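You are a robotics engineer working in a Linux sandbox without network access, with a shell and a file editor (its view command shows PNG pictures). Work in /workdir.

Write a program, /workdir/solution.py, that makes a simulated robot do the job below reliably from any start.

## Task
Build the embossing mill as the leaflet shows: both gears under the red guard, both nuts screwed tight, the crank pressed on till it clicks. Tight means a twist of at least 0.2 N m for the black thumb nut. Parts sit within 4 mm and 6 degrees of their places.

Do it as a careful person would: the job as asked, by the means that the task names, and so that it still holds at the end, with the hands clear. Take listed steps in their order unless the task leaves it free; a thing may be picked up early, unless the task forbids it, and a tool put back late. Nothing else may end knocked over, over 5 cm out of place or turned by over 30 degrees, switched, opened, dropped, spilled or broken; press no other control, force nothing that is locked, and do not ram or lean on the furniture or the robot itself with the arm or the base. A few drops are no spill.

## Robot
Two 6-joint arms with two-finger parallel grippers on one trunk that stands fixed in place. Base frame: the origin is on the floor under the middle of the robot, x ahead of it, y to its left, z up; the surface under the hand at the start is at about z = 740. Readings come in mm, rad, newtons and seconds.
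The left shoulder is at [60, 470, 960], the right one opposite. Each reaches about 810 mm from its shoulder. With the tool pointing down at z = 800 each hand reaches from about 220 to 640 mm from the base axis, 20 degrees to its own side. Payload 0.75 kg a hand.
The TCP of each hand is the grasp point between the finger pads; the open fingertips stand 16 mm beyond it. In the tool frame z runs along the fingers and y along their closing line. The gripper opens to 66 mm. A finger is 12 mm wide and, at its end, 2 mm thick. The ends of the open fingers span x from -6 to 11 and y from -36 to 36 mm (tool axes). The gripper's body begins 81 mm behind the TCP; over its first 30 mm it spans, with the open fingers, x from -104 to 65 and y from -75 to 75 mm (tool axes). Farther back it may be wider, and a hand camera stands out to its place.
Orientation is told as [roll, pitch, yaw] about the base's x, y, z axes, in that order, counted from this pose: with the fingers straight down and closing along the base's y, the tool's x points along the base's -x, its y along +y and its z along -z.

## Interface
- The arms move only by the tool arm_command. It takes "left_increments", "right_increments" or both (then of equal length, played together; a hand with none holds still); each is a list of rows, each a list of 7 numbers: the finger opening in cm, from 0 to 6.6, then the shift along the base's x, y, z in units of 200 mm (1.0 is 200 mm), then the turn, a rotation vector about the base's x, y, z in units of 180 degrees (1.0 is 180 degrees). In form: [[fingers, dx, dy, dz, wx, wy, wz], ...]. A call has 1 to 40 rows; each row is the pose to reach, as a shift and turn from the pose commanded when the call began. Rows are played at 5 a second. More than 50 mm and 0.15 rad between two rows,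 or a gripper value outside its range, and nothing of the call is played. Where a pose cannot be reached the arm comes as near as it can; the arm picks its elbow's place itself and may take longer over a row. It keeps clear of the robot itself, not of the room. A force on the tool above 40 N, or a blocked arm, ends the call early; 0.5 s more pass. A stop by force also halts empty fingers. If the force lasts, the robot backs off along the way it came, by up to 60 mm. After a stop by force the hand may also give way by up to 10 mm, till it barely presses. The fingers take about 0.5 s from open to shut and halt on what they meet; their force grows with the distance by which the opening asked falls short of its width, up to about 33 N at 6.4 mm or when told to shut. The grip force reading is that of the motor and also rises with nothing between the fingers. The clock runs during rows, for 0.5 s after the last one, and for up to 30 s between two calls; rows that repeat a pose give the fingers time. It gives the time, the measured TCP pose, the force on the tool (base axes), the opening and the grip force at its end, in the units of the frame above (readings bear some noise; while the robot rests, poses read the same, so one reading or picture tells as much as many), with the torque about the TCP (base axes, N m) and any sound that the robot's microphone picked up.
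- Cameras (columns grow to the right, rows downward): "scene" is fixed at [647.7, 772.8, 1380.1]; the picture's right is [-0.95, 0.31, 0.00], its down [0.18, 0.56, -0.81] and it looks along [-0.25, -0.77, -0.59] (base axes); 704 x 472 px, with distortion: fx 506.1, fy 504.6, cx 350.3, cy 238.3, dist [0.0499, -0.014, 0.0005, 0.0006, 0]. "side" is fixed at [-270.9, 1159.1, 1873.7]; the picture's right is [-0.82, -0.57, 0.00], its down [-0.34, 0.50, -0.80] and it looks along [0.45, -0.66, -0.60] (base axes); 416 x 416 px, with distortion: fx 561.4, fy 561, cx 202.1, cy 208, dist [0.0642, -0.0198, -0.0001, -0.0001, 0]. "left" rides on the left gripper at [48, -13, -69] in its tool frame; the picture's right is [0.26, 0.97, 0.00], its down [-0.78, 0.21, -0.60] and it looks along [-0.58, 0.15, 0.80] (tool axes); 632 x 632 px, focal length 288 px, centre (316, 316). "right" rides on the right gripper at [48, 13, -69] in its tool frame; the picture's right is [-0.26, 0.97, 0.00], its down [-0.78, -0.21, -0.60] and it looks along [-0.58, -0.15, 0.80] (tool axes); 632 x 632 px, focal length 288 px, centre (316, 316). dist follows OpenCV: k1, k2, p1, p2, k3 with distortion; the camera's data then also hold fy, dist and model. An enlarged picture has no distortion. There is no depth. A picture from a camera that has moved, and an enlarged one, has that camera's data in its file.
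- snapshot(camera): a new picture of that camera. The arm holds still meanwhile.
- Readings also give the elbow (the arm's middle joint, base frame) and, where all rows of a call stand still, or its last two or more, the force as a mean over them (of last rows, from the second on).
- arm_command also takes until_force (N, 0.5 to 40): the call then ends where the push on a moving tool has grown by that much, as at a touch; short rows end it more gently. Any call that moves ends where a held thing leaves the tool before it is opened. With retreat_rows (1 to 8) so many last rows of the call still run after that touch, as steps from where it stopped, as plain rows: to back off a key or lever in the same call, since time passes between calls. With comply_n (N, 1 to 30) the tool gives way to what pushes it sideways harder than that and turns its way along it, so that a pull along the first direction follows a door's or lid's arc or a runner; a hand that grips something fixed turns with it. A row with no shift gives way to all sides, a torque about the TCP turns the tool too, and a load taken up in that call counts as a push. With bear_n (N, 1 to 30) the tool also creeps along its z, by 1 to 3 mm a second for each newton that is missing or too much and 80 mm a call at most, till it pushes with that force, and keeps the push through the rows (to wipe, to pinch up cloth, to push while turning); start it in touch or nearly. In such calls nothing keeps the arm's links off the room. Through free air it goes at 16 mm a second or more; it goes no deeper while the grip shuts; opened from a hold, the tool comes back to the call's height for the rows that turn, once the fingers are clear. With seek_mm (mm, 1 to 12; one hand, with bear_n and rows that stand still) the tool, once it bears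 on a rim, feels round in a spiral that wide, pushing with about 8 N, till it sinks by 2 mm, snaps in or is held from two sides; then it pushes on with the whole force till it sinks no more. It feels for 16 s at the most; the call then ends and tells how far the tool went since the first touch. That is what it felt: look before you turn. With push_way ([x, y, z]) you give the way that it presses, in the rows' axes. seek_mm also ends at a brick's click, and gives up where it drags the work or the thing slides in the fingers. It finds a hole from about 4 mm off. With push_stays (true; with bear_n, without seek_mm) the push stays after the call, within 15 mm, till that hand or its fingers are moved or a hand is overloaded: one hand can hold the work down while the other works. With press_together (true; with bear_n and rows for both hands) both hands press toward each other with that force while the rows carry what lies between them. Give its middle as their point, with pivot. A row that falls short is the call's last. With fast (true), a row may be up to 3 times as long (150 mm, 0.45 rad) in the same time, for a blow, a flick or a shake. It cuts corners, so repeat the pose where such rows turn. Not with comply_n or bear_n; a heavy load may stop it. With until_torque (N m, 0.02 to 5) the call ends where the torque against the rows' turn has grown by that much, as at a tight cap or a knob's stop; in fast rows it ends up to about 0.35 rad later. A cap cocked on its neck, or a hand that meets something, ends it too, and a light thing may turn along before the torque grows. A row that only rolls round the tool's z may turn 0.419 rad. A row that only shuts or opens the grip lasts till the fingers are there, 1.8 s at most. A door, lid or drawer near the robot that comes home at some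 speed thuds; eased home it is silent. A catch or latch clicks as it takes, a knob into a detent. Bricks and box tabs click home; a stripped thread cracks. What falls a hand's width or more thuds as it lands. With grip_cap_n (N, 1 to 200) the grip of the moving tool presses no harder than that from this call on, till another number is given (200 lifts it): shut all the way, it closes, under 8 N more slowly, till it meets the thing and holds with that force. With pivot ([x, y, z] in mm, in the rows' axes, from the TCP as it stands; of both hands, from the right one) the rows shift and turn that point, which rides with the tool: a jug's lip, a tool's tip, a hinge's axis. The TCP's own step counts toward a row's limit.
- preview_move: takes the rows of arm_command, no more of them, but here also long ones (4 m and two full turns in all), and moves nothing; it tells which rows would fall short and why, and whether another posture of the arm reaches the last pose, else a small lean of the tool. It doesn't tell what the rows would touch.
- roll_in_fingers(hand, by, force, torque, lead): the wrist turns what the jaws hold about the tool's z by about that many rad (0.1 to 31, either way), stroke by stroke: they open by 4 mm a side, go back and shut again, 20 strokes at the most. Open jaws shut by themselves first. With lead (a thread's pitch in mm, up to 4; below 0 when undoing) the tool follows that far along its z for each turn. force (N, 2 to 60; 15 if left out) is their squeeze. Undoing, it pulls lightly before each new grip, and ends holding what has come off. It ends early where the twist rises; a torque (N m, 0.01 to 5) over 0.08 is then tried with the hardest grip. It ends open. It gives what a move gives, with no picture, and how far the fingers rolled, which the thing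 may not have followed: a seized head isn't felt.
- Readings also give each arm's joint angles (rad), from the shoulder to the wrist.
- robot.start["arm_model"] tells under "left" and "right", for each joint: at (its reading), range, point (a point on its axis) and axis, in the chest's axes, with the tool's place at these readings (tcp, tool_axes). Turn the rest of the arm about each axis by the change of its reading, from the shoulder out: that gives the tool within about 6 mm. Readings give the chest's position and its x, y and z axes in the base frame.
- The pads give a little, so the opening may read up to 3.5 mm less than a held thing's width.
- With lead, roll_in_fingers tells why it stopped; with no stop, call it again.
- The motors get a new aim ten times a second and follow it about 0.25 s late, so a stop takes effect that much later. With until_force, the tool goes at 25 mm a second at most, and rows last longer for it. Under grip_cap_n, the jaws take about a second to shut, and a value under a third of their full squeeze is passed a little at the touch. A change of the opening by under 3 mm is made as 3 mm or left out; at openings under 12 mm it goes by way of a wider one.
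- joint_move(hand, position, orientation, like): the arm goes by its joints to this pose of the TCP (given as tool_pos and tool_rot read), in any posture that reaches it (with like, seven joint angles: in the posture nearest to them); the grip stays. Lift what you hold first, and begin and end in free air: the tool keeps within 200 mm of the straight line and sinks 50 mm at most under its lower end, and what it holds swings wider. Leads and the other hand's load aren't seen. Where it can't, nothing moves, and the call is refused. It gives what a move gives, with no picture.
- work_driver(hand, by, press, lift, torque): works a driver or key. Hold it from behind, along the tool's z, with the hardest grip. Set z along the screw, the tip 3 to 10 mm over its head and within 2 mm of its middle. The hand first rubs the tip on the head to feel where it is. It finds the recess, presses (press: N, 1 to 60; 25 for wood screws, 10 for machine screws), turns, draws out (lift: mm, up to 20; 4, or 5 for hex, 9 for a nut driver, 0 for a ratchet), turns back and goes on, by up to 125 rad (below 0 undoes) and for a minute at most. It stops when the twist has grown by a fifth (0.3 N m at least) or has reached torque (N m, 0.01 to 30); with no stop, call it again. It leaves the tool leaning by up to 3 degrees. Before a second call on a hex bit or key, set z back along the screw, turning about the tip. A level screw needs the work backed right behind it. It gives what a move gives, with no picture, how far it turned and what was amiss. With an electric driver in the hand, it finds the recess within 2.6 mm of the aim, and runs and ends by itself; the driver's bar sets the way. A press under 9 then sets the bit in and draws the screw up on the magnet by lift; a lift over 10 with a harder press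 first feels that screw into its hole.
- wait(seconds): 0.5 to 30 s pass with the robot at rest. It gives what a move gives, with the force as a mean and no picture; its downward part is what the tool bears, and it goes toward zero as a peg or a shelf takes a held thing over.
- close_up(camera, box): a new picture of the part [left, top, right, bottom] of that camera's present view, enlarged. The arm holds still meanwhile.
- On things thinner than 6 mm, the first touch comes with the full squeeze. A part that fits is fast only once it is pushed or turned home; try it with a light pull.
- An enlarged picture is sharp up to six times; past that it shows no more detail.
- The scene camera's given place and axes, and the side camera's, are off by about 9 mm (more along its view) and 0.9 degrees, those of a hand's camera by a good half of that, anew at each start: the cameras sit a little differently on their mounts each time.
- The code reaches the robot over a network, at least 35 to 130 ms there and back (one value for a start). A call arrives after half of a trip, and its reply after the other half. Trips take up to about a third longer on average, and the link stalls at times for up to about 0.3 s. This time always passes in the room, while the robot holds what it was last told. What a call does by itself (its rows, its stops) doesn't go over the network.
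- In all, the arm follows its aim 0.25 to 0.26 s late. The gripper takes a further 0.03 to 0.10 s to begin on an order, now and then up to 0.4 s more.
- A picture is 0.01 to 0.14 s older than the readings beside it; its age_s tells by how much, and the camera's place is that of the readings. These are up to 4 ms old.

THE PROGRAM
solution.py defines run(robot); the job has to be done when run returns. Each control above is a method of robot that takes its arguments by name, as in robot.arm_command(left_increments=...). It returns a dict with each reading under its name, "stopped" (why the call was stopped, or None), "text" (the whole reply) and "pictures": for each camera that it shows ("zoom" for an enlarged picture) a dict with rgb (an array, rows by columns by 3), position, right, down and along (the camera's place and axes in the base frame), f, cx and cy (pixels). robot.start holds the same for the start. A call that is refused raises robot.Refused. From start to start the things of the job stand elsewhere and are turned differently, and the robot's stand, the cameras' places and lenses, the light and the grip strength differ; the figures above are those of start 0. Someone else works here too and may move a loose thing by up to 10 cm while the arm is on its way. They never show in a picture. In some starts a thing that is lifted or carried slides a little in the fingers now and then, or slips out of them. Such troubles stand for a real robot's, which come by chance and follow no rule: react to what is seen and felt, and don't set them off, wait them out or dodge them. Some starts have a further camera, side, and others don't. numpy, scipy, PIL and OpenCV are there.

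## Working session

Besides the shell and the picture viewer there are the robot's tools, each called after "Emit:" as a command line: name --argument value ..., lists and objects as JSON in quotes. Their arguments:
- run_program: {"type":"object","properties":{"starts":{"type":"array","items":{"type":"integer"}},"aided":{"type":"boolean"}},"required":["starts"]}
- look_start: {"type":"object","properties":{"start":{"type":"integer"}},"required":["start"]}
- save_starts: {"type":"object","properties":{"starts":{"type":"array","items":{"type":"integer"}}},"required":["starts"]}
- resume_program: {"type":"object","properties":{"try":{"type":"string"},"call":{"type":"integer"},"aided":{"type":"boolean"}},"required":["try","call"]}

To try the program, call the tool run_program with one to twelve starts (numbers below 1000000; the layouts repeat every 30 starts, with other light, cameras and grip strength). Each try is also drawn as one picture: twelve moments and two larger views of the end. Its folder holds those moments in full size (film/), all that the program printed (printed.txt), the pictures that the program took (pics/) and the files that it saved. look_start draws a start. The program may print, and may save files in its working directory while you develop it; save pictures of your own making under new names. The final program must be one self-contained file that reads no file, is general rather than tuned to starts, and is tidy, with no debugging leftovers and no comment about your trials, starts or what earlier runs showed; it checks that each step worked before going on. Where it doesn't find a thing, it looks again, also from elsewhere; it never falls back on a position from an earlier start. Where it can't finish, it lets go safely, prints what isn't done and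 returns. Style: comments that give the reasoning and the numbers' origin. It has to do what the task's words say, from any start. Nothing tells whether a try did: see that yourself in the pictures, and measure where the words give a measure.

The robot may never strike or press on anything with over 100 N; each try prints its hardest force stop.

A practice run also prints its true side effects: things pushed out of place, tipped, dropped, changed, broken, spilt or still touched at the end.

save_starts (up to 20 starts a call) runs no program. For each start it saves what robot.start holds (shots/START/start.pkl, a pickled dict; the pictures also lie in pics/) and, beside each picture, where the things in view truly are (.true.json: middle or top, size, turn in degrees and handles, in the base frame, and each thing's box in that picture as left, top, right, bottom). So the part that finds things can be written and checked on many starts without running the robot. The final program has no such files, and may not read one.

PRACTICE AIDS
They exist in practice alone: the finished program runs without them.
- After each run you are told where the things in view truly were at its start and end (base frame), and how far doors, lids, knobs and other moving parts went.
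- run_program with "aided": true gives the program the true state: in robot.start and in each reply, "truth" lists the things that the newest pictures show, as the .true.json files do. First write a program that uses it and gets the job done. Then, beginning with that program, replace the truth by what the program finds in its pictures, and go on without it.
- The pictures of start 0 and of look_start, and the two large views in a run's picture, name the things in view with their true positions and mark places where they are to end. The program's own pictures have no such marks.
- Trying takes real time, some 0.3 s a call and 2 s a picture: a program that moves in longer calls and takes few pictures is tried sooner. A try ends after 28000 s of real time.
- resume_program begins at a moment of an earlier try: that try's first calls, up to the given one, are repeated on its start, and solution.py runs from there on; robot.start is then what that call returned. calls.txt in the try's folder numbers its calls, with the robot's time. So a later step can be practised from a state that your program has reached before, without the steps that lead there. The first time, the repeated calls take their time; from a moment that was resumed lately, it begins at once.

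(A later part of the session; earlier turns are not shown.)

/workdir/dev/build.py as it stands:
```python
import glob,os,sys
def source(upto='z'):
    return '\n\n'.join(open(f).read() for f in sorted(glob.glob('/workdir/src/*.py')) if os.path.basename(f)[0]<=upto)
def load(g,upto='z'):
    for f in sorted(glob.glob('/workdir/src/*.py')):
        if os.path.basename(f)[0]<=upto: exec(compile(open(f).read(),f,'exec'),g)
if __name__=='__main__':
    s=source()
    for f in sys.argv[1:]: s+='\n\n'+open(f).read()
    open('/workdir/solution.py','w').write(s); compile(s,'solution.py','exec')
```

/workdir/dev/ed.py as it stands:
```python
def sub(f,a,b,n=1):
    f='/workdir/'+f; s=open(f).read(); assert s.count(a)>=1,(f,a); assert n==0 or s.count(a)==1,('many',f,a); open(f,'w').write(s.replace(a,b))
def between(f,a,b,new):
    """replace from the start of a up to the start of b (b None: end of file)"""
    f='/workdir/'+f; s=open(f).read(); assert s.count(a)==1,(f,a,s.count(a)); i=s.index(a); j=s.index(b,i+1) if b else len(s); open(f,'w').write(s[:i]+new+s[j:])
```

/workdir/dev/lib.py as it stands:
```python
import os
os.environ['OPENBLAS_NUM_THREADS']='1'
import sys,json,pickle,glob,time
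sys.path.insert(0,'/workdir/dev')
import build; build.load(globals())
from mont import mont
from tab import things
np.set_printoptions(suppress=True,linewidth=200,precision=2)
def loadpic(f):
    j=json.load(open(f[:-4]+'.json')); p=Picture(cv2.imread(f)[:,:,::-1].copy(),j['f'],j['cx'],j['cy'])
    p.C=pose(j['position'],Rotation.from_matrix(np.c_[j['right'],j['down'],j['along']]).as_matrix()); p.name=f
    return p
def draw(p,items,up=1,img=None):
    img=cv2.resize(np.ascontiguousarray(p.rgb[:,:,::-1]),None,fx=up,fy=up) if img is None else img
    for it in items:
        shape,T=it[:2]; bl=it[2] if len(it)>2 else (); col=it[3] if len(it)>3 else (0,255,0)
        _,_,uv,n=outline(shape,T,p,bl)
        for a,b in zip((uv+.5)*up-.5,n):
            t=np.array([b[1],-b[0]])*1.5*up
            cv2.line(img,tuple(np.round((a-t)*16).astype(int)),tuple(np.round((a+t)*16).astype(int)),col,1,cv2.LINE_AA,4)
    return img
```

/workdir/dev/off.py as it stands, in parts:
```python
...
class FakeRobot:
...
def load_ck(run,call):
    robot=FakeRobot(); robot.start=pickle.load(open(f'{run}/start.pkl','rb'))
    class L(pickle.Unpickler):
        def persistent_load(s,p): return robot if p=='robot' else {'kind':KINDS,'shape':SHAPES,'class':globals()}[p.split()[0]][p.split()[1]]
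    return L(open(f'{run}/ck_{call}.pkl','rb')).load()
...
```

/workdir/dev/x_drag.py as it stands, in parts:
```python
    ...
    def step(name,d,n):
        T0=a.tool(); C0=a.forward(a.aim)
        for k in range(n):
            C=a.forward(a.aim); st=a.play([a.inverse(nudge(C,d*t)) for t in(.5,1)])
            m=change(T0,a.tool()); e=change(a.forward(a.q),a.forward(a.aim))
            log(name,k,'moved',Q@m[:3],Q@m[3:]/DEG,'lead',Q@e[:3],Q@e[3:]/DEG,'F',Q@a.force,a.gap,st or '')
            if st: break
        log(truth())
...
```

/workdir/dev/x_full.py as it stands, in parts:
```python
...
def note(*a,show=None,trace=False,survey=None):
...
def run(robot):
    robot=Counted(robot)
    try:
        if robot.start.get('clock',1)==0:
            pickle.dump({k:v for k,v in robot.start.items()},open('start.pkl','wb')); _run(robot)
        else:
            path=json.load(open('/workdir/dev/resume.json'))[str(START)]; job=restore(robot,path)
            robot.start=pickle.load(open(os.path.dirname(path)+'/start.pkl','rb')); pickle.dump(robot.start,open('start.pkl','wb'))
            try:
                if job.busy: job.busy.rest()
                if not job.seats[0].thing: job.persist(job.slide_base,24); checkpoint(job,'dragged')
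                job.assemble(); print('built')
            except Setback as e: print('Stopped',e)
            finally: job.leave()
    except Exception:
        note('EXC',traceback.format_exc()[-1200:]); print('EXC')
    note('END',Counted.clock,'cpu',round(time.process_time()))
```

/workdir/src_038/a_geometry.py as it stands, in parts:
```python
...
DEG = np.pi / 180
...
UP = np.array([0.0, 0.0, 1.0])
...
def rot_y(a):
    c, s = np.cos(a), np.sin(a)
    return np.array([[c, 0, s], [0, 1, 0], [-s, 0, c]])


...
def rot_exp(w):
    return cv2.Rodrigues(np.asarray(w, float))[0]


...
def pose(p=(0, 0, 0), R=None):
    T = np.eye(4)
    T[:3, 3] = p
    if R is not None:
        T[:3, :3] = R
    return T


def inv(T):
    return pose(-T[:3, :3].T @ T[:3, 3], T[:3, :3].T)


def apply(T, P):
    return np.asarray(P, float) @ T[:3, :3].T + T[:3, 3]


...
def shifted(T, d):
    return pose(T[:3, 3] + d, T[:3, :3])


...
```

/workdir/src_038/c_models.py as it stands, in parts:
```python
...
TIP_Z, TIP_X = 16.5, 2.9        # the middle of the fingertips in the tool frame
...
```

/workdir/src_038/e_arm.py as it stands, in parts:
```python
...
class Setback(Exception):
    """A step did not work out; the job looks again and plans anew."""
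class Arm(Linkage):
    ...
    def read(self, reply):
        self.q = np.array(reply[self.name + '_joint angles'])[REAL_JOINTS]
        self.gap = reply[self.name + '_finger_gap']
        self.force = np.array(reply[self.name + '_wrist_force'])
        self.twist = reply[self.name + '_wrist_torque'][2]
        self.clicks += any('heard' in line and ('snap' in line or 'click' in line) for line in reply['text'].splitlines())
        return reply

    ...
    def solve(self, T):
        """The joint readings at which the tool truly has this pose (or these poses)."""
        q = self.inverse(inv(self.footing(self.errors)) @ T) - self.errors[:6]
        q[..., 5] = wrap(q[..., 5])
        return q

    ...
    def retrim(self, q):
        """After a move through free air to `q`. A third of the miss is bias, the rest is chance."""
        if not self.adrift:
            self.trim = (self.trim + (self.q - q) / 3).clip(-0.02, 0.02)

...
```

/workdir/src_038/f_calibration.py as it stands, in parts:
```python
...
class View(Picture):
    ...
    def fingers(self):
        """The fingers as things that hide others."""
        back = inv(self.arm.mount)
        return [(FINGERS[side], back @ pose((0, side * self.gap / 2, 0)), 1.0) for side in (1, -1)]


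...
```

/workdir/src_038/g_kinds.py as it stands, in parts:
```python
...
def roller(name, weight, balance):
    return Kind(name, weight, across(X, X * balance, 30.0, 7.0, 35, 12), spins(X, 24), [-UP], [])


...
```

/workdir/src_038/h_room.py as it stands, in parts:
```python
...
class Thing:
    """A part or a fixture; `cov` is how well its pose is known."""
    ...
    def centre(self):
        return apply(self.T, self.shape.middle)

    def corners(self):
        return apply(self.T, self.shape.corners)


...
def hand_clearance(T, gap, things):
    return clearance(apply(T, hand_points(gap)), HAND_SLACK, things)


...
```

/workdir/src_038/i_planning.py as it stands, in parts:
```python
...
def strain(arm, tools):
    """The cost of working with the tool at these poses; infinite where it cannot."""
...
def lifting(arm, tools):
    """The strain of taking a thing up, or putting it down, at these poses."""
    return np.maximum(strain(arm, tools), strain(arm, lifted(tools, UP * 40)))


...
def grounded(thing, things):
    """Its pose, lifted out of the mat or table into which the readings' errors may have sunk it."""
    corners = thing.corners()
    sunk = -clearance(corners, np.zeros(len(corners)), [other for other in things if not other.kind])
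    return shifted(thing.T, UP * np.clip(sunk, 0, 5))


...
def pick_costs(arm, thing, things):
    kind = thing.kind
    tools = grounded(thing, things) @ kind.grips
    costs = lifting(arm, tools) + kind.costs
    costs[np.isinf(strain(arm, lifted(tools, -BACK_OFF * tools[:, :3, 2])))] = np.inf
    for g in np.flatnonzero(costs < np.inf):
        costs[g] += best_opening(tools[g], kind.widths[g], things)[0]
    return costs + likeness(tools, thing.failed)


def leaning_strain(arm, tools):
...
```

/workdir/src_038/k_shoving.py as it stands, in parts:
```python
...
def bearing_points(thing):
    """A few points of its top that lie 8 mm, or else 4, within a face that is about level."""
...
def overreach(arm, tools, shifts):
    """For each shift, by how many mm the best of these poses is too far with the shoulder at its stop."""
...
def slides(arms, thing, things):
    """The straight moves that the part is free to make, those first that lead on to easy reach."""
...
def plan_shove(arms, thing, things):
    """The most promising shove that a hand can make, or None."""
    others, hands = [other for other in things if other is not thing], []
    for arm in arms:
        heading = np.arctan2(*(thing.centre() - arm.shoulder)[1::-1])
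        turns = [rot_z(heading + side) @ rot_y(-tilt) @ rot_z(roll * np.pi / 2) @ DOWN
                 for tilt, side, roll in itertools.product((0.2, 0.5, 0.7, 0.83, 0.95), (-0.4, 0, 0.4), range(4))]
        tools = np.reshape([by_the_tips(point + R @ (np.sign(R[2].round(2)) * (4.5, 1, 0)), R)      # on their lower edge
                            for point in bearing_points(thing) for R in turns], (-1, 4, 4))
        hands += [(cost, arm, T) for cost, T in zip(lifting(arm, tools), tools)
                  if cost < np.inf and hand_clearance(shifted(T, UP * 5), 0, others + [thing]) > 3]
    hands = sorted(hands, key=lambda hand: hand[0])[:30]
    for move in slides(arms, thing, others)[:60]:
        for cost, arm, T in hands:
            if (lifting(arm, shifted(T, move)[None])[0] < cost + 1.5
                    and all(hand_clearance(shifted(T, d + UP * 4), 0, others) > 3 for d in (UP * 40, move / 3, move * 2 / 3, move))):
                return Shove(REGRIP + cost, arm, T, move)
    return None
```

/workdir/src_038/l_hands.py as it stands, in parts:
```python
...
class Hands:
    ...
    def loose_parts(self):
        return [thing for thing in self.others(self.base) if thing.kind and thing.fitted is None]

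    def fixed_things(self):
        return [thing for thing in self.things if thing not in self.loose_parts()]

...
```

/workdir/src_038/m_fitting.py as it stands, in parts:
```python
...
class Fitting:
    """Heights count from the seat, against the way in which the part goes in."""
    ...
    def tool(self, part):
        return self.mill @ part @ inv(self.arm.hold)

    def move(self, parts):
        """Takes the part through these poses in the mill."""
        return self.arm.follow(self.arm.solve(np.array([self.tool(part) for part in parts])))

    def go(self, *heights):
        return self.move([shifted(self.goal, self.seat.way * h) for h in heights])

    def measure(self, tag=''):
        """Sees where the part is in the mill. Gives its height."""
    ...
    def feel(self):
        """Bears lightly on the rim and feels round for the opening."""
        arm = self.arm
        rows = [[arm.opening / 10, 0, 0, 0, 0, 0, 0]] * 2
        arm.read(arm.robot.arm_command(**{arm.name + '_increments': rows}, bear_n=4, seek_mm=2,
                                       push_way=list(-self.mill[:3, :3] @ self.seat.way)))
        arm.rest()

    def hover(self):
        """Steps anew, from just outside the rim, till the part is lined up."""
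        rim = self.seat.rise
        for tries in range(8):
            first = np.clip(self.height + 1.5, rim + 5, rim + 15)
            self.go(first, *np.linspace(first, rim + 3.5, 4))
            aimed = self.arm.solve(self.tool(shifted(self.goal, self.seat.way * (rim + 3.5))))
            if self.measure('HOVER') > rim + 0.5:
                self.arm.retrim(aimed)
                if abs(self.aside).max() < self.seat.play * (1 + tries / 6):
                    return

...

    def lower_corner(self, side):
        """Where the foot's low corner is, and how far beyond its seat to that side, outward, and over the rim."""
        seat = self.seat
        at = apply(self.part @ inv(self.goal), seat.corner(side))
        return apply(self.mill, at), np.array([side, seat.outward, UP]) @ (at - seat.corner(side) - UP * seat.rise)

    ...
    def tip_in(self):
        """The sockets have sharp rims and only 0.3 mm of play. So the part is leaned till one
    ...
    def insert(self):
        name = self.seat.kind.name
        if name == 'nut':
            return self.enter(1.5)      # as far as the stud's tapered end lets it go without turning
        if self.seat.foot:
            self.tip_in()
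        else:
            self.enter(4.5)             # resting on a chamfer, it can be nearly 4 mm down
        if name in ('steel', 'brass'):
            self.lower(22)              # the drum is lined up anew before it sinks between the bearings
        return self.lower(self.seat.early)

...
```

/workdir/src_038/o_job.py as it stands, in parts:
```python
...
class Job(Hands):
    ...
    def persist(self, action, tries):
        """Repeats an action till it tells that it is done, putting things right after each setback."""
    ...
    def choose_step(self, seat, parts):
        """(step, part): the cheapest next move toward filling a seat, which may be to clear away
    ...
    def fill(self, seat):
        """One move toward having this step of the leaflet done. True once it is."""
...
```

```bash
cd /workdir && cat > dev/fs.py <<'E'
import sys,re,collections
# per kind: tries of entering
stat=collections.defaultdict(list)
for r in sys.argv[1:]:
    kind=None
    for l in open(r+'/log.txt'):
        w=l.split()
        if len(w)>2 and w[1]=='PLAN':
            if kind and seq: stat[kind].append((r[-12:],seq))
            kind,seq=w[2],''
        elif kind and len(w)>1:
            if w[1]=='DOWN': seq+='D'
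            elif w[1]=='FELT': seq+='F'
            elif w[1]=='HOVER': seq+='.'
            elif w[1]=='FIT': seq+='X'
            elif w[1]=='TIPPED': seq+='T'
            elif w[1]=='LOWERED': seq+='l'
    if kind and seq: stat[kind].append((r[-12:],seq))
for k,v in stat.items():
    print(k,len(v),'D',sum(s.count('D') for _,s in v),'F',sum(s.count('F') for _,s in v),'X',sum(s.count('X') for _,s in v))
    print('   ',' '.join((r[-3:]+':' if 'F' in s or 'X' in s else '')+s for r,s in v if k=='crank' or s.count('D')>1 or 'X' in s))
E
python3 dev/fs.py runs/035* runs/038*; cat src/g_kinds.py; grep -n "def crank_shape" -A14 src/c_models.py
```

```text
bronze 38 D 47 F 5 X 0
    180:..D..DF ..D..Dl .D.Dl 190:..D.DFl 190:..D..DFl ...D.Dl 200:..D..DF 223:..D..DFl ...D...Dl
steel 18 D 18 F 1 X 0
    
spacer 36 D 49 F 8 X 0
    ..D.Dl 182:..D.DFl 183:...D.DF 188:.D..DF 190:.D.DFll 191:.D..DF ..D...Dl ..D...Dl .D..Dl 215:..D..DF 224:.D...DF ..D.Dl 235:....D..DFll
brass 18 D 18 F 0 X 0
    
white 36 D 49 F 5 X 0
    180:....D.DFl ...D....Dl 190:.D.DF .D..Dl ..D..Dl ...D..Dl ....D.Dl 215:....D.DF ...D....Dl ...D.Dl 224:..D....DF .....D.Dl 234:.D..DF
plate 18 D 21 F 2 X 0
    .....D.Dl 191:...D..DllF 233:.D..DF
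nut 36 D 40 F 0 X 1
    .D.D ..D........D....D .D.D 224:..X ...D.D
guard 17 D 0 F 1 X 1
    184:TllFlX
table 48 D 0 F 2 X 16
    180:TTTTTTTX 180:TTTTTTTX 183:TTTTTTTX 183:TTTTTTTX 183:TTTTTTTX 183:TTTTTTTX 183:TTTTTTTX 183:TTTTTTTX 183:TTTTTTTX 183:TTTTTTTX 183:TTTTTTTX 183:TTTTTTTX 183:TTTTTTTX 183:TTTTTTTX 183:TTTTTTTX 191:TTTllFlX
crank 20 D 31 F 6 X 5
    ..Dl ...Dl ....Dl ..Dl .....Dl 205:...D....DX .Dl ..Dl .Dl ....Dl ......Dl .Dl 229:...D....DX 229:.D...DFllFlX 229:....D......DF...D........DF........D........DFX 229:.....D.DX ....D.Dl .Dl ..Dl 235:.D.DFlll
# ----------------------------------------------------------------------------------------
# How each kind of part can be gripped, how it can lie, and where it belongs.
# ----------------------------------------------------------------------------------------

X, Y = np.eye(3)[:2]
FINGER_SKIN = {side: shape.skin for side, shape in FINGERS.items()}
PALM_SKIN = PALM.skin[np.unique(np.floor(PALM.skin / 11), axis=0, return_index=True)[1]]
# The room that each point of the hand is to keep: none at the tips, 6 mm from the palm on.
HAND_SLACK = (0.06 * (TIP_Z - np.vstack([FINGER_SKIN[1], FINGER_SKIN[-1], PALM_SKIN])[:, 2]) - 1).clip(0, 6)


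def hand_points(gap):
    return np.vstack([FINGER_SKIN[1] + Y * gap / 2, FINGER_SKIN[-1] - Y * gap / 2, PALM_SKIN])


def pinches(line, point, width, depth, cost=0.0, low=False, tip_x=TIP_X, sides=32):
    """Grips that close along `line` on `point`, the tips `depth` beyond it, from every side.

    On a `low` part, slanting grips go less deep, for a corner of the tips then hangs lower.
    """
    first = unit(np.cross(line, Y if abs(line[1]) < 1e-6 else X if abs(line[0]) < 1e-6 else UP))
    grips = []
    for k in range(sides):
        along = rot_exp(line * 2 * np.pi * k / sides) @ first
        tips = point + along * (depth - 5 * low * abs(np.sin(4 * np.pi * k / sides)))
        for y in (line, -line):
            R = np.c_[np.cross(y, along), y, along]
            grips.append((pose(tips - R @ (tip_x, 0, TIP_Z), R), width, cost))
    return grips


def across(axis, point, width, depth, lean, count):
    """Grips across a round body, leaning along its axis by `lean` degrees at the most."""
    lines = [rot_exp(axis * np.pi * k / count) @ Y for k in range(count)]
    return [grip for line in lines for grip in pinches(line, point, width, depth)
            if abs(grip[0][:3, 2] @ axis) <= np.sin(lean * DEG)]


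def spins(axis, count):
    return [rot_exp(axis * 2 * np.pi * k / count) for k in range(count)]


def leaning(axis, side, degrees):
    """The way down in the frame of a part that has toppled about `axis`."""
    return rot_exp(axis * side * degrees * DEG) @ -UP


class Kind:
    """grips: tool poses in the part's frame; turns: those that leave it looking the same;
    rests: the ways down in which it can lie; stands: those in which it can be put down."""

    def __init__(self, name, weight, grips, turns, rests, stands):
        self.name, self.shape, self.weight = name, SHAPES[name], weight
        self.turns, self.rests, self.stands = turns, rests, stands
        # Turned end for end these have the same outline, and from some sides the same look.
        self.flip = pose(self.shape.middle, rot_x(np.pi)) @ pose(-self.shape.middle) if name in ('guard', 'bronze', 'white') else None
        self.leans = (0, 18, 36) if self.shape.radius < 30 else (0, 12)
        # The scores of a fit that is believable, and of one that can be trusted by itself.
        # Shiny round parts show their edges less well than the others, and the red guard better.
        self.least, self.clear = (0.35, 0.43) if name in ('steel', 'brass', 'crank') else (0.42, 0.55)
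        if name == 'guard':
            self.least = self.clear = 0.61
        # The large flat parts score 0.65 or more in their seats, and up to 0.55 lying across them.
        self.seated = 0.61 if name in ('plate', 'guard', 'table') else self.least
        grips = [(G, width, cost) for G, width, cost in grips
                 if self.shape.distance(apply(G, hand_points(width + 4))).min() > 0.8]
        self.grips = np.array([G for G, _, _ in grips])
        self.widths = np.array([width for _, width, _ in grips])
        self.costs = np.array([cost for _, _, cost in grips])

    def apart(self, A, B):
        """How far any corner moves from one pose to the other, turns that don't show left out."""
        corners = apply(A, self.shape.corners)
        return min(np.linalg.norm(apply(B @ pose(R=R), self.shape.corners) - corners, axis=1).max() for R in self.turns)

    def angle(self, A, B):
        """The turn from one pose to the other; for a round part, that of its axis."""
        R = A[:3, :3].T @ B[:3, :3]
        if len(self.turns) > 4:
            axis = unit(rot_log(self.turns[1]))
            return np.arccos(np.clip(axis @ R @ axis, -1, 1))
        return min(norm(rot_log(R @ turn)) for turn in self.turns)

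    def resting(self, down, heading=0.0, at=(0, 0, 0)):
        """Its pose when it lies on a level face at `at`, with the middle over that point."""
        other = X if abs(down[0]) < 0.7 else Y
        x = unit(other - down * (other @ down))
        R = rot_z(heading) @ np.array([x, np.cross(x, down), -down])
        offset = -R @ self.shape.middle
        offset[2] = (self.shape.corners @ down).max()
        return pose(offset + at, R)


def bearing(name, weight, heights, turns, rests):
    """Held by the flanges' faces for fitting; in other ways only to be fetched or turned over."""
    grips = [g for z in heights for g in pinches(X, UP * z, 20.8, 1.0, low=name == 'bronze')]
    grips += [g for z in heights[:1] for g in pinches(Y, UP * z, 30.0, 5.0, 0.5, low=True)]
    grips += [g for y in (-10, 10) for g in pinches(UP, Y * y, 2 * SHAPES[name].high[2], 3.0, 0.8, low=True)]
    return Kind(name, weight, grips, turns, rests, rests)


def roller(name, weight, balance):
    return Kind(name, weight, across(X, X * balance, 30.0, 7.0, 35, 12), spins(X, 24), [-UP], [])


def guard():
    grips = [g for z, cost in ((88, 0.0), (78, 0.3)) for g in pinches(Y, np.array([-2.0, 0, z]), 50.0, 3.0, cost)]
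    grips += [g for z, cost in ((52, 0.3), (30, 0.5), (12, 0.7)) for g in pinches(Y, np.array([-2.0, 0, z]), 50.0, 3.0, cost)]
    grips += [g for y in (-19, 19) for z in (60, 80) for g in pinches(X, np.array([0.0, y, z]), 18.8, 3.0, 0.5)]
    return Kind('guard', 0.4, grips, [np.eye(3)], [-UP, -X, X, Y, UP], [-UP, -X, X])


def feed_table():
    grips = [g for y, cost in ((0, 0.0), (-10, 0.1), (10, 0.1), (-16, 0.3), (16, 0.3))
             for g in pinches(X, np.array([0, y, 56.4]), 58.0, 4.5, cost)]
    grips += [g for x in (0, -12, 12) for g in pinches(Y, np.array([x, 0, 56.4]), 44.0, 4.5, 0.1)]
    grips += pinches(Y, UP * 35, 13.5, 3.0, 0.2) + pinches(X, UP * 35, 23.3, 3.0, 0.2)
    grips += [g for x, y in ((-21, 0), (21, 0), (0, -15), (0, 15), (-21, -14), (21, -14), (-21, 14), (21, 14))
              for g in pinches(UP, np.array([x, y, 56.4]), 7.2, 3.0, 0.4)]
    # Toppled, it lies on an edge of its top and the end of its stem.
    lying = [leaning(axis, side, degrees) for side in (1, -1) for axis, degrees in ((X, 73.9), (Y, 71.8))]
    return Kind('table', 1.0, grips, spins(UP, 2), [-UP, *lying[:2], UP], [-UP, *lying])


def nut():
    """Its axis is kept on the tool's, so that the wrist can turn it."""
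    grips = [g for k in range(6) for g in pinches(rot_z(k * np.pi / 6) @ Y, UP * 0, 25.6, 2.5, low=True)]
    return Kind('nut', 0.2, grips, spins(UP, 12), [-UP, UP, X], [-UP, X])


KINDS = {kind.name: kind for kind in (
    Kind('base', 0.0, [g for x in (-POST_X, POST_X) for g in pinches(Y, np.array([x, 0, 42]), 47.8, 0.0)]
         + [g for x in (-POST_X, POST_X) for y in (-17.7, 17.7) for g in pinches(X, np.array([x, y, 30]), 13.4, 0.0, 0.3)],
         [np.eye(3)], [-UP], []),
    bearing('bronze', 0.5, (-3.0,), spins(UP, 2), [-UP, X, Y, UP]),
    bearing('spacer', 0.2, (5.5, -5.5), spins(UP, 2) + [rot_x(np.pi), rot_y(np.pi)], [-UP, X, Y]),
    bearing('white', 0.1, (2.0,), spins(UP, 2), [-UP, X, Y, UP]),
    roller('steel', 4.0, -6.0),
    roller('brass', 4.0, -4.0),
    Kind('plate', 1.0, [g for x in (0, -15, 15, -28, 28) for depth in (4.0, 2.0)
                        for g in pinches(Y, X * x, 50.0, depth, (x / 30) ** 2 + 0.2 * (4 - depth), low=depth < 4)],
         spins(UP, 2), [-UP], [-UP]),
    nut(), guard(), feed_table(),
    Kind('crank', 0.6, across(X, X * 7.0, 20.0, 6.0, 35, 12), spins(X, 24), [Y, -Y], [Y, -Y]),
)}


class Seat:
    """A part's place in the mill. It goes in against `way`, and can first touch `rise` out,
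    where it has to be lined up within `play`.

    It is let go `early` where the fingers would otherwise meet the roller below. A part with a
    `foot` (half its size along x and y) stands in a socket, and is brought in from outside.
    A part that has to be made fast can sit anywhere within its `run` along that way.
    """

    def __init__(self, kind, position, rise, play=1.0, way=UP, early=0.0, foot=None, run=(0, 0)):
        self.kind, self.T = KINDS[kind], pose(position)
        self.rise, self.play, self.way, self.early, self.foot, self.run = rise, play, way, early, foot, run
        self.outward = unit(np.multiply(position, (1, 1, 0))) * (foot is not None)
        self.outset = way * (rise + 25) + 30 * self.outward
        self.sides = [np.cross(UP, self.outward) * s for s in (1, -1)]
        self.thing, self.done = None, False
        self.failed = []            # the hand's turns in fittings that came to nothing

    def corner(self, side):
        """An outer corner of the seated part's foot."""
        return self.T[:3, 3] + np.r_[self.foot, 0] * (self.outward + side)

    def leaning(self, side, share=1.0, inward=0.0, height=0.0):
        """The move from the seat that leans the part onto an outer corner of its foot, by this
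        `share` of the full lean, with that corner so far within and above the socket's own."""
        foot, corner = np.r_[self.foot, 0], self.corner(side)
        # Beyond 13 degrees the foot would be wider than the socket.
        turn = sum(np.cross(UP, way) * min(2 / abs(foot @ way), 13 * DEG) * part
                   for way, part in ((self.outward, share), (side, share ** 2)))
        within = inward * self.outward + max(inward, 1.25 * inward) * side       # the long side has more room
        return pose(corner + UP * (self.rise + height) - within, rot_exp(turn)) @ pose(-corner)


def leaflet():
    """The leaflet's steps 2 to 11. The heights are the slot's floor plus the bearings below."""
    ends = (POST_X, -POST_X)
    steel, brass = SLOT_FLOOR + 14, SLOT_FLOOR + 45
    plate = POST_TOP + 8
    return ([Seat('bronze', (x, 0, steel - 7), POST_TOP - SLOT_FLOOR) for x in ends]
            + [Seat('steel', (0, 0, steel), POST_TOP - steel + 6)]
            + [Seat('spacer', (x, 0, steel + 15.5), POST_TOP - steel) for x in ends]
            + [Seat('brass', (0, 0, brass), POST_TOP - brass + 6)]
            + [Seat('white', (x, 0, brass + 9), POST_TOP - brass, early=7.0) for x in ends]
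            + [Seat('plate', (0, 0, POST_TOP + 4), STUD_TOP - POST_TOP)]
            + [Seat('nut', (x, np.sign(x) * STUD_Y, plate + 7), STUD_TOP - plate, 0.7, run=(0, 8)) for x in ends]
            + [Seat('guard', (-66.35, 0, SOCKET_FLOOR), DECK_Z - SOCKET_FLOOR, foot=(9.4, 25.0))]
            + [Seat('table', (0, y, SOCKET_FLOOR), DECK_Z - SOCKET_FLOOR, foot=(11.6, 6.75))
               for y in (49.95, -49.95)]
            + [Seat('crank', (61, 0, brass), 12.0, 0.6, way=X, run=(-8, 4))])
42:def crank_shape():
43-    """The origin is the bore's mouth; the arm points along -z."""
44-    knob = (0, -48.5)
45-    arm = np.vstack([circle(10, (0, 0), 8, 0, np.pi), circle(7.2, knob, 8, np.pi, 2 * np.pi)])
46-    return Shape([cone(10, 10, 0, 0, 17.7), prism(arm, 0, 17.7, 23.6), cone(6, 10, 0, 23.6, 29, knob),
47-                  cone(10, 10, 0, 29, 56.5, knob), cone(10, 6, 0, 56.5, 62, knob)], [cone(6.2, 6.2, 0, 0, 12)], 2.0)
48-
49-
50-SHAPES = {
51-    'base': base_shape(),
52-    'bronze': bearing_shape(14, [1], 0.15),
53-    'spacer': bearing_shape(31, [1, -1]),
54-    'white': bearing_shape(18, [-1]),
55-    'steel': roller_shape(55),
56-    'brass': roller_shape(73),
```

```bash
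cd /workdir && cat > /tmp/r3.py <<'E'
exec(open('/workdir/dev/off.py').read())
job=load_ck('runs/038_start230',264)
part=[p for p in job.loose_parts() if p.kind.name=='bronze'][0]
print(part.T.round(2),part.centre())
for t in job.things:
    if not t.kind: print(t.corners()[:4,:2].round().ravel())
fixed=job.fixed_things()
print([pick_costs(a,part,fixed).min() for a in job.arms],[np.isfinite(lifting(a,grounded(part,fixed)@part.kind.grips)).sum() for a in job.arms])
print(bearing_points(part))
print(len(slides(job.arms,part,fixed)),slides(job.arms,part,fixed)[:5])
print(plan_shove(job.arms,part,fixed))
for a in job.arms:
    tools=grounded(part,fixed)@part.kind.grips
    print(overreach(a,tools,np.zeros((1,3))), np.isfinite(strain(a,tools)).sum())
    for g in np.flatnonzero(np.isfinite(strain(a,tools))): print(g,part.kind.widths[g],tools[g][:3,1].round(2),tools[g][:3,2].round(2),strain(a,tools[g][None]),lifting(a,tools[g][None]),hand_clearance(tools[g],part.kind.widths[g]+7,fixed))
E
python3 /tmp/r3.py; grep -E "^      bronze" runs/038_start230/log.txt | head -8; ls runs/038_start230/pics | sort -n | sed -n 1,0p; grep -n "def bearing_shape" -A14 src/c_models.py
```

```text
[[ -0.98  -0.21  -0.02 604.67]
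 [  0.2   -0.89  -0.4   31.46]
 [  0.07  -0.4    0.92 752.51]
 [  0.     0.     0.     1.  ]] [604.67  31.46 752.51]
[ 403. -259.  410. -520.  670. -513.  663. -252.]
[399.  45. 659.  36. 668. 297. 409. 306.]
[609. 135. 655. 135. 655. 285. 609. 285.]
[ 715. -249.  743. -249.  743.  175.  715.  175.]
[np.float64(inf), np.float64(inf)] [np.int64(0), np.int64(0)]
[[609.47  27.42 752.16]
 [609.47  27.42 752.16]
 [599.47  29.42 752.66]
 [599.47  25.42 754.16]
 [599.47  25.42 754.16]
 [607.47  23.42 754.16]
 [603.47  27.42 752.66]]
28 [array([-108.,   90.,    0.]), array([-90., 108.,   0.]), array([-120.,   72.,    0.]), array([-90.,  72.,   0.]), array([-66., 120.,   0.])]
None
[28.31] 0
[44.62] 0
      bronze [604.7  31.5 752.5] up [ 0.7 -4.0  9.2] [72.5 62.9 69.1] 
      bronze [403.4 102.1 755.2] up [ 0.1 -0.0 10.0] [71.4 67.5] 
      bronze [604.0  32.2 751.4] up [ 0.7 -4.0  9.2] [70.8 69.4] 
      bronze [604.2  31.3 752.5] up [ 0.7 -4.0  9.2] [72.2 70.4] 
      bronze [604.1  31.2 752.6] up [ 0.7 -4.0  9.2] [71.1 68.7] 
      bronze [603.9  30.9 752.7] up [ 0.7 -4.0  9.2] [72.1 62.1 67.8] 
      bronze [604.3  31.1 752.4] up [ 0.7 -4.0  9.2] [71.0 62.9 67.5] 
      bronze [603.9  31.9 751.3] up [ 0.7 -4.0  9.1] [69.2 69.8] 
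000_left.json
27:def bearing_shape(height, grooves, inset=0.0):
28-    """Where rounded edges glint, they show `inset` within the true outline."""
29-    x, y, z = 10.4 - inset, 15 - inset, height / 2 - inset
30-    solids = [box((-7.55, 7.55), (-11, 11), (-z, z))] + [box(flange, (-y, y), (-z, z)) for flange in ((-x, -7.55), (7.55, x))]
31-    cuts = [prism(circle(6.2, (0, 0), 10, 0, -s * np.pi) + (0, s * z), 0, -x, x) for s in grooves]
32-    return Shape(solids, cuts, 1.4)
33-
34-
35-def roller_shape(end):
36-    """The gear's teeth show no steady edge, so it only takes up room."""
37-    return Shape([cone(15, 15, 0, -30.2, 30.2, sides=32), cone(14.2, 15, 0, -31, -30.2, sides=32),
38-                  cone(15, 14.2, 0, 30.2, 31, sides=32), cone(6, 6, 0, -59, -31), cone(6, 6, 0, 31, end),
39-                  prism(circle(16.6), 0, -67, -59, edges=False)], (), 2.0)
40-
41-
```

```bash
cd /workdir && cat > /tmp/r4.py <<'E'
exec(open('/workdir/dev/off.py').read())
job=load_ck('runs/038_start230',264)
part=[p for p in job.loose_parts() if p.kind.name=='bronze'][0]
fixed=job.fixed_things(); k=part.kind
for name,ax in (('z',UP),('x',X),('y',Y)):
  for deg in (-25,-20,-15,-10,10,15,20,25):
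    c=part.centre(); V=Thing(part.shape,pose(c,rot_exp(ax*deg*DEG))@pose(-c)@part.T,k)
    for a in job.arms:
        tools=V.T@k.grips; L=lifting(a,tools)
        costs=pick_costs(a,V,fixed)
        if np.isfinite(L).any():
            g=np.argmin(np.where(np.isfinite(costs),costs,L+100)); print(name,deg,a.name,np.isfinite(L).sum(),round(L.min(),2),round(costs[g],2),k.widths[g],tools[g][:3,1].round(2),tools[g][:3,2].round(2),apply(tools[g],(TIP_X,0,TIP_Z)).round(1),round(hand_clearance(tools[g],k.widths[g]+14,fixed),1),round(hand_clearance(tools[g],k.widths[g]+14,[part]),1))
E
python3 /tmp/r4.py
```

```text
z -25 right 1 3.35 inf 20.8 [-0.8   0.59  0.07] [ 0.47  0.7  -0.54] [603.5  30.  751.7] -2.2 -2.2
x -25 left 4 1.42 4.95 30.0 [-0.21 -0.98  0.02] [ 0.56 -0.13 -0.82] [604.9  31.3 749.2] -2.1 4.7
x -20 left 3 2.14 3.98 30.0 [0.21 0.98 0.07] [ 0.7 -0.1 -0.7] [604.7  31.7 749.5] -0.5 4.5
x -15 left 2 2.91 inf 30.0 [0.21 0.97 0.15] [ 0.82 -0.09 -0.56] [605.   31.9 749.3] -7.1 -3.4
x -10 left 1 3.49 inf 30.0 [0.21 0.95 0.23] [ 0.82 -0.04 -0.57] [605.   32.2 749.4] -6.0 -3.6
x 10 left 2 3.05 inf 13.7 [-0.02 -0.55  0.83] [ 0.18 -0.82 -0.54] [606.6  40.  758.3] -12.5 0.3
x 15 left 3 1.51 inf 13.7 [ 0.02  0.62 -0.78] [ 0.37 -0.73 -0.58] [606.1  40.3 759.6] -2.8 3.3
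x 20 left 2 1.1 1.89 13.7 [ 0.02  0.69 -0.72] [ 0.37 -0.68 -0.64] [606.1  39.6 760.3] 1.0 2.4
x 25 left 2 0.94 1.74 13.7 [ 0.02  0.75 -0.66] [ 0.37 -0.62 -0.69] [606.1  38.9 761. ] 2.4 1.7
```

```bash
cd /workdir && python3 - <<'E'
import sys; sys.path.insert(0,'/workdir/dev')
from ed import *
sub('src/k_shoving.py',"""        hands += [(cost, arm, T) for cost, T in zip(lifting(arm, tools), tools)
                  if cost < np.inf and hand_clearance(shifted(T, UP * 5), 0, others + [thing]) > 3]
""","""        costs = lifting(arm, tools)
        for cost, T in zip(costs[costs < np.inf], tools[costs < np.inf]):
            # On a small or grooved part the fingers' slanting backs may touch before the tips do.
            early = next((mm for mm in range(9) if hand_clearance(shifted(T, UP * mm), 0, [thing]) > -0.5), None)
            if early is not None and hand_clearance(shifted(T, UP * (early + 5)), 0, others) > 3:
                hands.append((cost + 0.5 * early, arm, shifted(T, UP * early)))
""")
E
cat > /tmp/r5.py <<'E'
exec(open('/workdir/dev/off.py').read())
import time
job=load_ck('runs/038_start230',264)
part=[p for p in job.loose_parts() if p.kind.name=='bronze'][0]
for things in (job.fixed_things(),job.things):
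    t=time.time(); s=plan_shove(job.arms,part,things); print(time.time()-t, s and (s.cost,s.arm.name,s.start.round(2),s.move,apply(inv(part.T)@s.start,(TIP_X,0,TIP_Z))))
seat=job.seats[1]
t=time.time(); step,p=job.choose_step(seat,[part]); print(time.time()-t,type(step),p.kind.name,step.cost)
E
python3 /tmp/r5.py
```

```text
0.28295087814331055 (np.float64(3.7625118266652526), 'left', array([[  0.74,  -0.27,   0.62, 594.42],
       [ -0.21,  -0.96,  -0.18,  30.  ],
       [  0.64,  -0.  ,  -0.76, 766.31],
       [  0.  ,   0.  ,   0.  ,   1.  ]]), array([-108.,   90.,    0.]), array([-2.82,  2.82,  4.76]))
0.33597493171691895 (np.float64(4.074008570830986), 'left', array([[ -0.74,   0.27,   0.62, 594.69],
       [  0.21,   0.96,  -0.18,  30.78],
       [ -0.64,   0.  ,  -0.76, 771.05],
       [  0.  ,   0.  ,   0.  ,   1.  ]]), array([-138.,    0.,    0.]), array([1.55, 1.46, 4.93]))
2.7133984565734863 <class '__main__.Shove'> bronze 4.074008570830986
```

```bash
cd /workdir && for r in runs/035_start18[0-4] runs/038_start2{13,15,22,23,24,33,34,35}; do awk '/PLAN crank.*True/{f=1} f' $r/log.txt | grep -E "HOVER|DOWN|FELT|LOWERED" | grep -B1 -E "DOWN" | grep -v "^--" | cut -c1-120; done; cat src/n_fastening.py | sed -n 85,133p; cat dev/x_tip.py; grep CHECKPOINT runs/038_start229/log.txt | tail -4
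```

```text
866   HOVER [ 0.0  0.6 -0.0] over entry 2.79 left 14.79 [-0.3  0.2  0.0] [ 9.2  8.7 -2.6] 
868   DOWN [ 0.0 -0.4  0.5] over entry -6.48 left 5.52 [-0.1 -0.0 -0.1] [-5.2 -4.6 -3.9] 
785   HOVER [ 0.0 -0.4  0.2] over entry 3.21 left 15.21 [-0.1  0.1  0.2] [ 5.5  5.7 -3.2] 
787   DOWN [ 0.0  0.0 -0.0] over entry -7.88 left 4.12 [ 0.1 -0.3 -0.0] [-1.5 -0.9 -5.0] 
877   HOVER [ 0.0  0.2 -0.7] over entry 3.42 left 15.42 [ 0.0  0.1 -0.1] [ 2.9  2.6 -3.5] 
879   DOWN [ 0.0 -0.7 -0.7] over entry -6.97 left 5.03 [ 0.1 -0.2 -0.1] [-4.4 -5.0 -3.6] 
821   HOVER [0.0 0.5 0.0] over entry 3.19 left 15.19 [-0.3 -0.0 -0.1] [-3.7 -3.5 -2.0] 
823   DOWN [ 0.0 -0.6  0.1] over entry -7.78 left 4.22 [ 0.1  0.0 -0.0] [-7.8 -9.6 -3.2] 
942   HOVER [ 0.0 -0.2 -0.3] over entry 3.39 left 15.39 [-0.0 -0.1  0.2] [-5.8 -5.5 -1.9] 
944   DOWN [ 0.0  0.2 -0.3] over entry -6.36 left 5.64 [-0.1  0.1 -0.3] [-3.9 -5.0 -3.6] 
2230   HOVER [ 0.0 -0.3 -0.8] over entry 4.54 left 16.54 [-0.0 -0.1 -0.1] [ 1.2  1.4 -2.1] 
2232   DOWN [0.0 0.1 1.1] over entry -7.23 left 4.77 [-0.1  0.1 -0.0] [-12.9 -11.9  -4.7] 
787   HOVER [ 0.0 -0.4 -0.2] over entry 3.18 left 15.18 [0.2 0.2 0.3] [-1.9 -0.9 -1.7] 
789   DOWN [ 0.0 -0.1 -0.5] over entry -7.38 left 4.62 [-0.2  0.3 -0.1] [ 5.8  5.6 -2.7] 
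881   HOVER [ 0.0 -0.3 -0.2] over entry 3.0 left 15.0 [0.2 0.0 0.4] [-2.1 -2.7 -3.1] 
883   DOWN [ 0.0 -0.5  0.1] over entry -7.25 left 4.75 [-0.1 -0.1 -0.3] [ 6.9  7.1 -4.0] 
756   HOVER [ 0.0  0.0 -0.6] over entry 3.63 left 15.63 [ 0.0  0.1 -0.2] [ 0.7 -0.3 -3.6] 
758   DOWN [ 0.0  0.0 -0.7] over entry -5.64 left 6.36 [-0.3 -0.3 -0.1] [-0.6 -6.1 -3.0] 
780   HOVER [ 0.0  0.2 -0.5] over entry 3.68 left 15.68 [-0.1 -0.1  0.1] [ 1.9  1.7 -2.2] 
782   DOWN [ 0.0  1.0 -1.9] over entry -0.72 left 11.28 [-0.7 -0.8  0.4] [-0.1 -7.5  0.6] 
784   HOVER [0.0 0.3 0.2] over entry 2.39 left 14.39 [-0.1  0.5 -0.0] [ 3.7  4.4 -2.8] 
786   DOWN [ 0.0 -0.3 -1.9] over entry -0.64 left 11.36 [-0.3 -0.9  0.4] [-2.8 -7.5 -1.1] 

def press_crank(hands, seat):
    """One hand holds the mill by its top plate; the other pushes on the hub with its shut tips."""
    holder, pusher = sorted(hands.arms, key=lambda arm: apply(inv(hands.base.T), arm.shoulder)[0])
    face = seat.thing.fitted[0, 3] + 23.6      # the hub's outer face, before the push

    def holding():
        return hands.base.T @ by_the_tips((-8, 0, POST_TOP + 1), rot_y(-20 * DEG) @ DOWN @ rot_z(np.pi))

    def pushing(before):
        return hands.base.T @ by_the_tips((face + before, 0, seat.T[2, 3]), rot_y(45 * DEG) @ DOWN, tip_x=7.8)

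    holder.opening = 64
    hands.travel(holder, backed(holding(), 60))
    hands.check_base(holder)
    holder.settle(holding(), 2.5)
    holder.grip(0)
    note('holder', holder.gap, hand_clearance(holding(), 62, hands.things))
    if not 46 < holder.gap < 54:
        raise Setback('the fingers did not close on the top plate')
    hands.busy = None               # it stays where it is while the other arm works
    try:
        pusher.opening = FULL_GAP
        hands.travel(pusher, shifted(pushing(25), UP * 20))
        hands.check_base(pusher)
        pusher.grip(0, 8)
        pusher.settle(pushing(9), 1.5, 3)
        way = hands.base.T[:3, 0]
        holder.resistance = -12 * way
        holder.follow([holder.q], hold=1)
        # Friction in the joints takes about a quarter of each push; the arm stops itself at 40 N.
        for newtons in range(0, 45, 5):
            pusher.resistance = newtons * way
            stopped = pusher.follow([pusher.solve(pushing(-2))])
            note('  PUSH', newtons, apply(inv(hands.base.T) @ pusher.tool(), (7.8, 0, TIP_Z)), pusher.force, pusher.clicks, stopped or '')
            if stopped or pusher.clicks + holder.clicks:
                break
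        pusher.resistance = np.zeros(3)
        pusher.follow(pusher.line(pushing(20)), hold=0)
    finally:
        holder.resistance, pusher.resistance = np.zeros(3), np.zeros(3)
        holder.rest()
        holder.grip(64)
        hands.withdraw(holder, 60)
        hands.park()
        hands.busy = holder
        hands.calibration.loosen(2, 2)
    if not pusher.clicks + holder.clicks:
        raise Setback('the crank did not click')
_tip=Fitting.tip_in
def tip_again(s):
    for k in range(3):
        _tip(s)
        if k<2 and s.seat.kind.name=='table' or k<1:
            s.go(s.seat.rise+2,s.seat.rise+10); s.measure('OUT')
        else: return
Fitting.tip_in=tip_again
def assemble(s):
    for seat in s.seats:
        if seat.kind.name in('plate','nut','brass','steel'):
            t=Thing(seat.kind.shape,s.base.T@seat.T,seat.kind,spread(1,1)); t.fitted=seat.T; s.things.append(t)
    for seat in s.seats:
        if seat.foot:
            s.persist(lambda: s.fill(seat),14); checkpoint(s,seat.kind.name)
Job.assemble=assemble
889 CHECKPOINT guard 1354.7 cpu 263 MB 311 
932 CHECKPOINT table 1424.5 cpu 272 MB 311 
1015 CHECKPOINT table 1554.4 cpu 286 MB 311 
1332 CHECKPOINT crank 1999.6 cpu 310 MB 311 
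```

```bash
cd /workdir && python3 - <<'E'
import sys; sys.path.insert(0,'/workdir/dev')
from ed import *
between('src/m_fitting.py','    def hover(self):','    def lower_corner','''    def hover(self, play):
        """Steps anew, from just outside the rim, till the part is lined up within `play` mm."""
        rim = self.seat.rise
        for tries in range(8):
            first = np.clip(self.height + 1.5, rim + 5, rim + 15)
            self.go(first, *np.linspace(first, rim + 3.5, 4))
            aimed = self.arm.solve(self.tool(shifted(self.goal, self.seat.way * (rim + 3.5))))
            if self.measure('HOVER') > rim + 0.5:
                self.arm.retrim(aimed)
                if abs(self.aside).max() < play * (1 + tries / 6):
                    return

    def enter(self, depth):
        """Gets the part `depth` past the rim at which it first can touch."""
        rim = self.seat.rise
        for tries in range(6):
            self.hover(self.seat.play)
            self.go(*np.arange(self.height - 1.5, rim - depth - 3, -1.5), rim - depth - 3)
            if self.measure('DOWN') < rim - depth:
                return
            if tries % 2 and self.seat.kind.name != 'nut':      # feeling round would cock a nut on its thread
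                self.feel()
                if self.measure('FELT') < rim - depth:
                    return
        raise Setback('it does not go in')

    def hang_on(self):
        """The crank goes on level, and both the arm and the pictures get heights least right. So
        it bears on the roller's end too high and with its top leading, and is drawn down till its
        bore catches on the roller. Feeling round for that would twist it in the fingers."""
        goal, rim = self.goal, self.seat.rise

        def leaned(share, above, height=0.0):
            return pose(goal[:3, 3] + (height, 0, above), rot_y(-10 * DEG * share) @ goal[:3, :3])

        for _ in range(6):
            self.goal = leaned(1, 3)
            self.hover(1.2)
            self.goal = goal
            self.move([leaned(1, 3, rim + mm) for mm in (2, 0.5, -1, -2)]
                      + [leaned(1, above, rim - 2.5) for above in np.arange(2, -5, -1)])
            self.measure('HUNG')
            self.move([leaned(share, -4 * share, rim - 7.5 + 5 * share) for share in np.arange(0.8, -0.1, -0.2)])
            if self.measure('DOWN') < rim - 4.5:
                return
        raise Setback('it does not go on')

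''')
sub('src/m_fitting.py',"""        if self.seat.foot:
            self.tip_in()
        else:""","""        if self.seat.foot:
            self.tip_in()
        elif name == 'crank':
            self.hang_on()
        else:""")
open('dev/x_crank2.py','w').write('''
_hang=Fitting.hang_on
class Again(Setback): pass
def hang_again(s):
    for k in range(4):
        note('CYCLE',k)
        _hang(s)
        s.go(s.seat.rise-3,s.seat.rise+2,s.seat.rise+10); s.measure('OUT')
    raise Again('again')
Fitting.hang_on=hang_again
def assemble(s):
    seat=s.seats[-1]
    try: s.persist(lambda: s.fill(seat),4)
    except Setback: pass
Job.assemble=assemble
''')
import json; json.dump({'229':'/workdir/runs/038_start229/ck_1015.pkl','230':'/workdir/runs/038_start230/ck_264.pkl'},open('dev/resume.json','w'))
E
python3 dev/build.py dev/x_full.py dev/x_crank2.py
```

```text
(no output)
```

Emit:
resume_program --try "038_start229" --call 1015

```text
start 229: the program ran to its end; ended at 1935 s after 289 calls; force stops 2, the hardest at 40 N; side effects: none; picture: runs/039_start229/film.png
truly, at the start (base frame, mm): mill base middle [470.0, -129.0, 798.0], turned -20.0 degrees; bronze bearing middle [404.0, 72.0, 753.0], turned 90.0 degrees; bronze bearing middle [566.0, 126.0, 755.0], turned 35.0 degrees; black spacer bearing middle [316.0, 63.0, 755.0], turned -4.0 degrees; black spacer bearing middle [563.0, 26.0, 760.0], turned 3.0 degrees; white top bearing middle [462.0, 115.0, 757.0], turned 40.0 degrees; white top bearing middle [507.0, 20.0, 750.0], turned -74.0 degrees; plain steel roller middle [427.0, -379.0, 769.0], turned 175.0 degrees; engraved brass roller middle [493.0, -394.0, 769.0], turned 175.0 degrees; top plate middle [581.0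, -383.0, 760.0], turned -95.0 degrees; feed table middle [641.0, 84.0, 778.0], turned 56.0 degrees; feed table middle [714.0, 176.0, 760.0], turned -168.0 degrees; gear guard middle [549.0, 183.0, 797.0], turned -123.0 degrees; black thumb nut middle [373.0, 131.0, 747.0], turned 67.0 degrees; black thumb nut middle [678.0, 248.0, 751.0], turned -170.0 degrees; crank middle [568.0, -514.0, 758.0], turned -5.0 degrees
truly, at the end (base frame, mm): mill base middle [305.0, -4.0, 798.0], turned -87.0 degrees; bronze bearing middle [309.0, -58.0, 783.0], turned -86.0 degrees; bronze bearing middle [303.0, 30.0, 783.0], turned 93.0 degrees; black spacer bearing middle [309.0, -58.0, 805.0], turned -86.0 degrees; black spacer bearing middle [304.0, 30.0, 805.0], turned 94.0 degrees; white top bearing middle [309.0, -58.0, 830.0], turned 94.0 degrees; white top bearing middle [304.0, 30.0, 830.0], turned -87.0 degrees; plain steel roller middle [306.0, -9.0, 790.0], turned -177.0 degrees; engraved brass roller middle [307.0, -16.0, 821.0], turned 4.0 degrees; top plate middle [306.0, -14.0, 844.0], turned -86.0 degrees; feed table middle [356.0, -11.0, 775.0], turned 93.0 degrees; feed table middle [256.0, -18.0, 775.0], turned -86.0 degrees; gear guard middle [302.0, 52.0, 794.0], turned -87.0 degrees; black thumb nut middle [327.0, -57.0, 855.0], turned -137.0 degrees; black thumb nut middle [285.0, 29.0, 855.0], turned -6.0 degrees; crank middle [344.0, -134.0, 750.0], turned 11.0 degrees
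built
```

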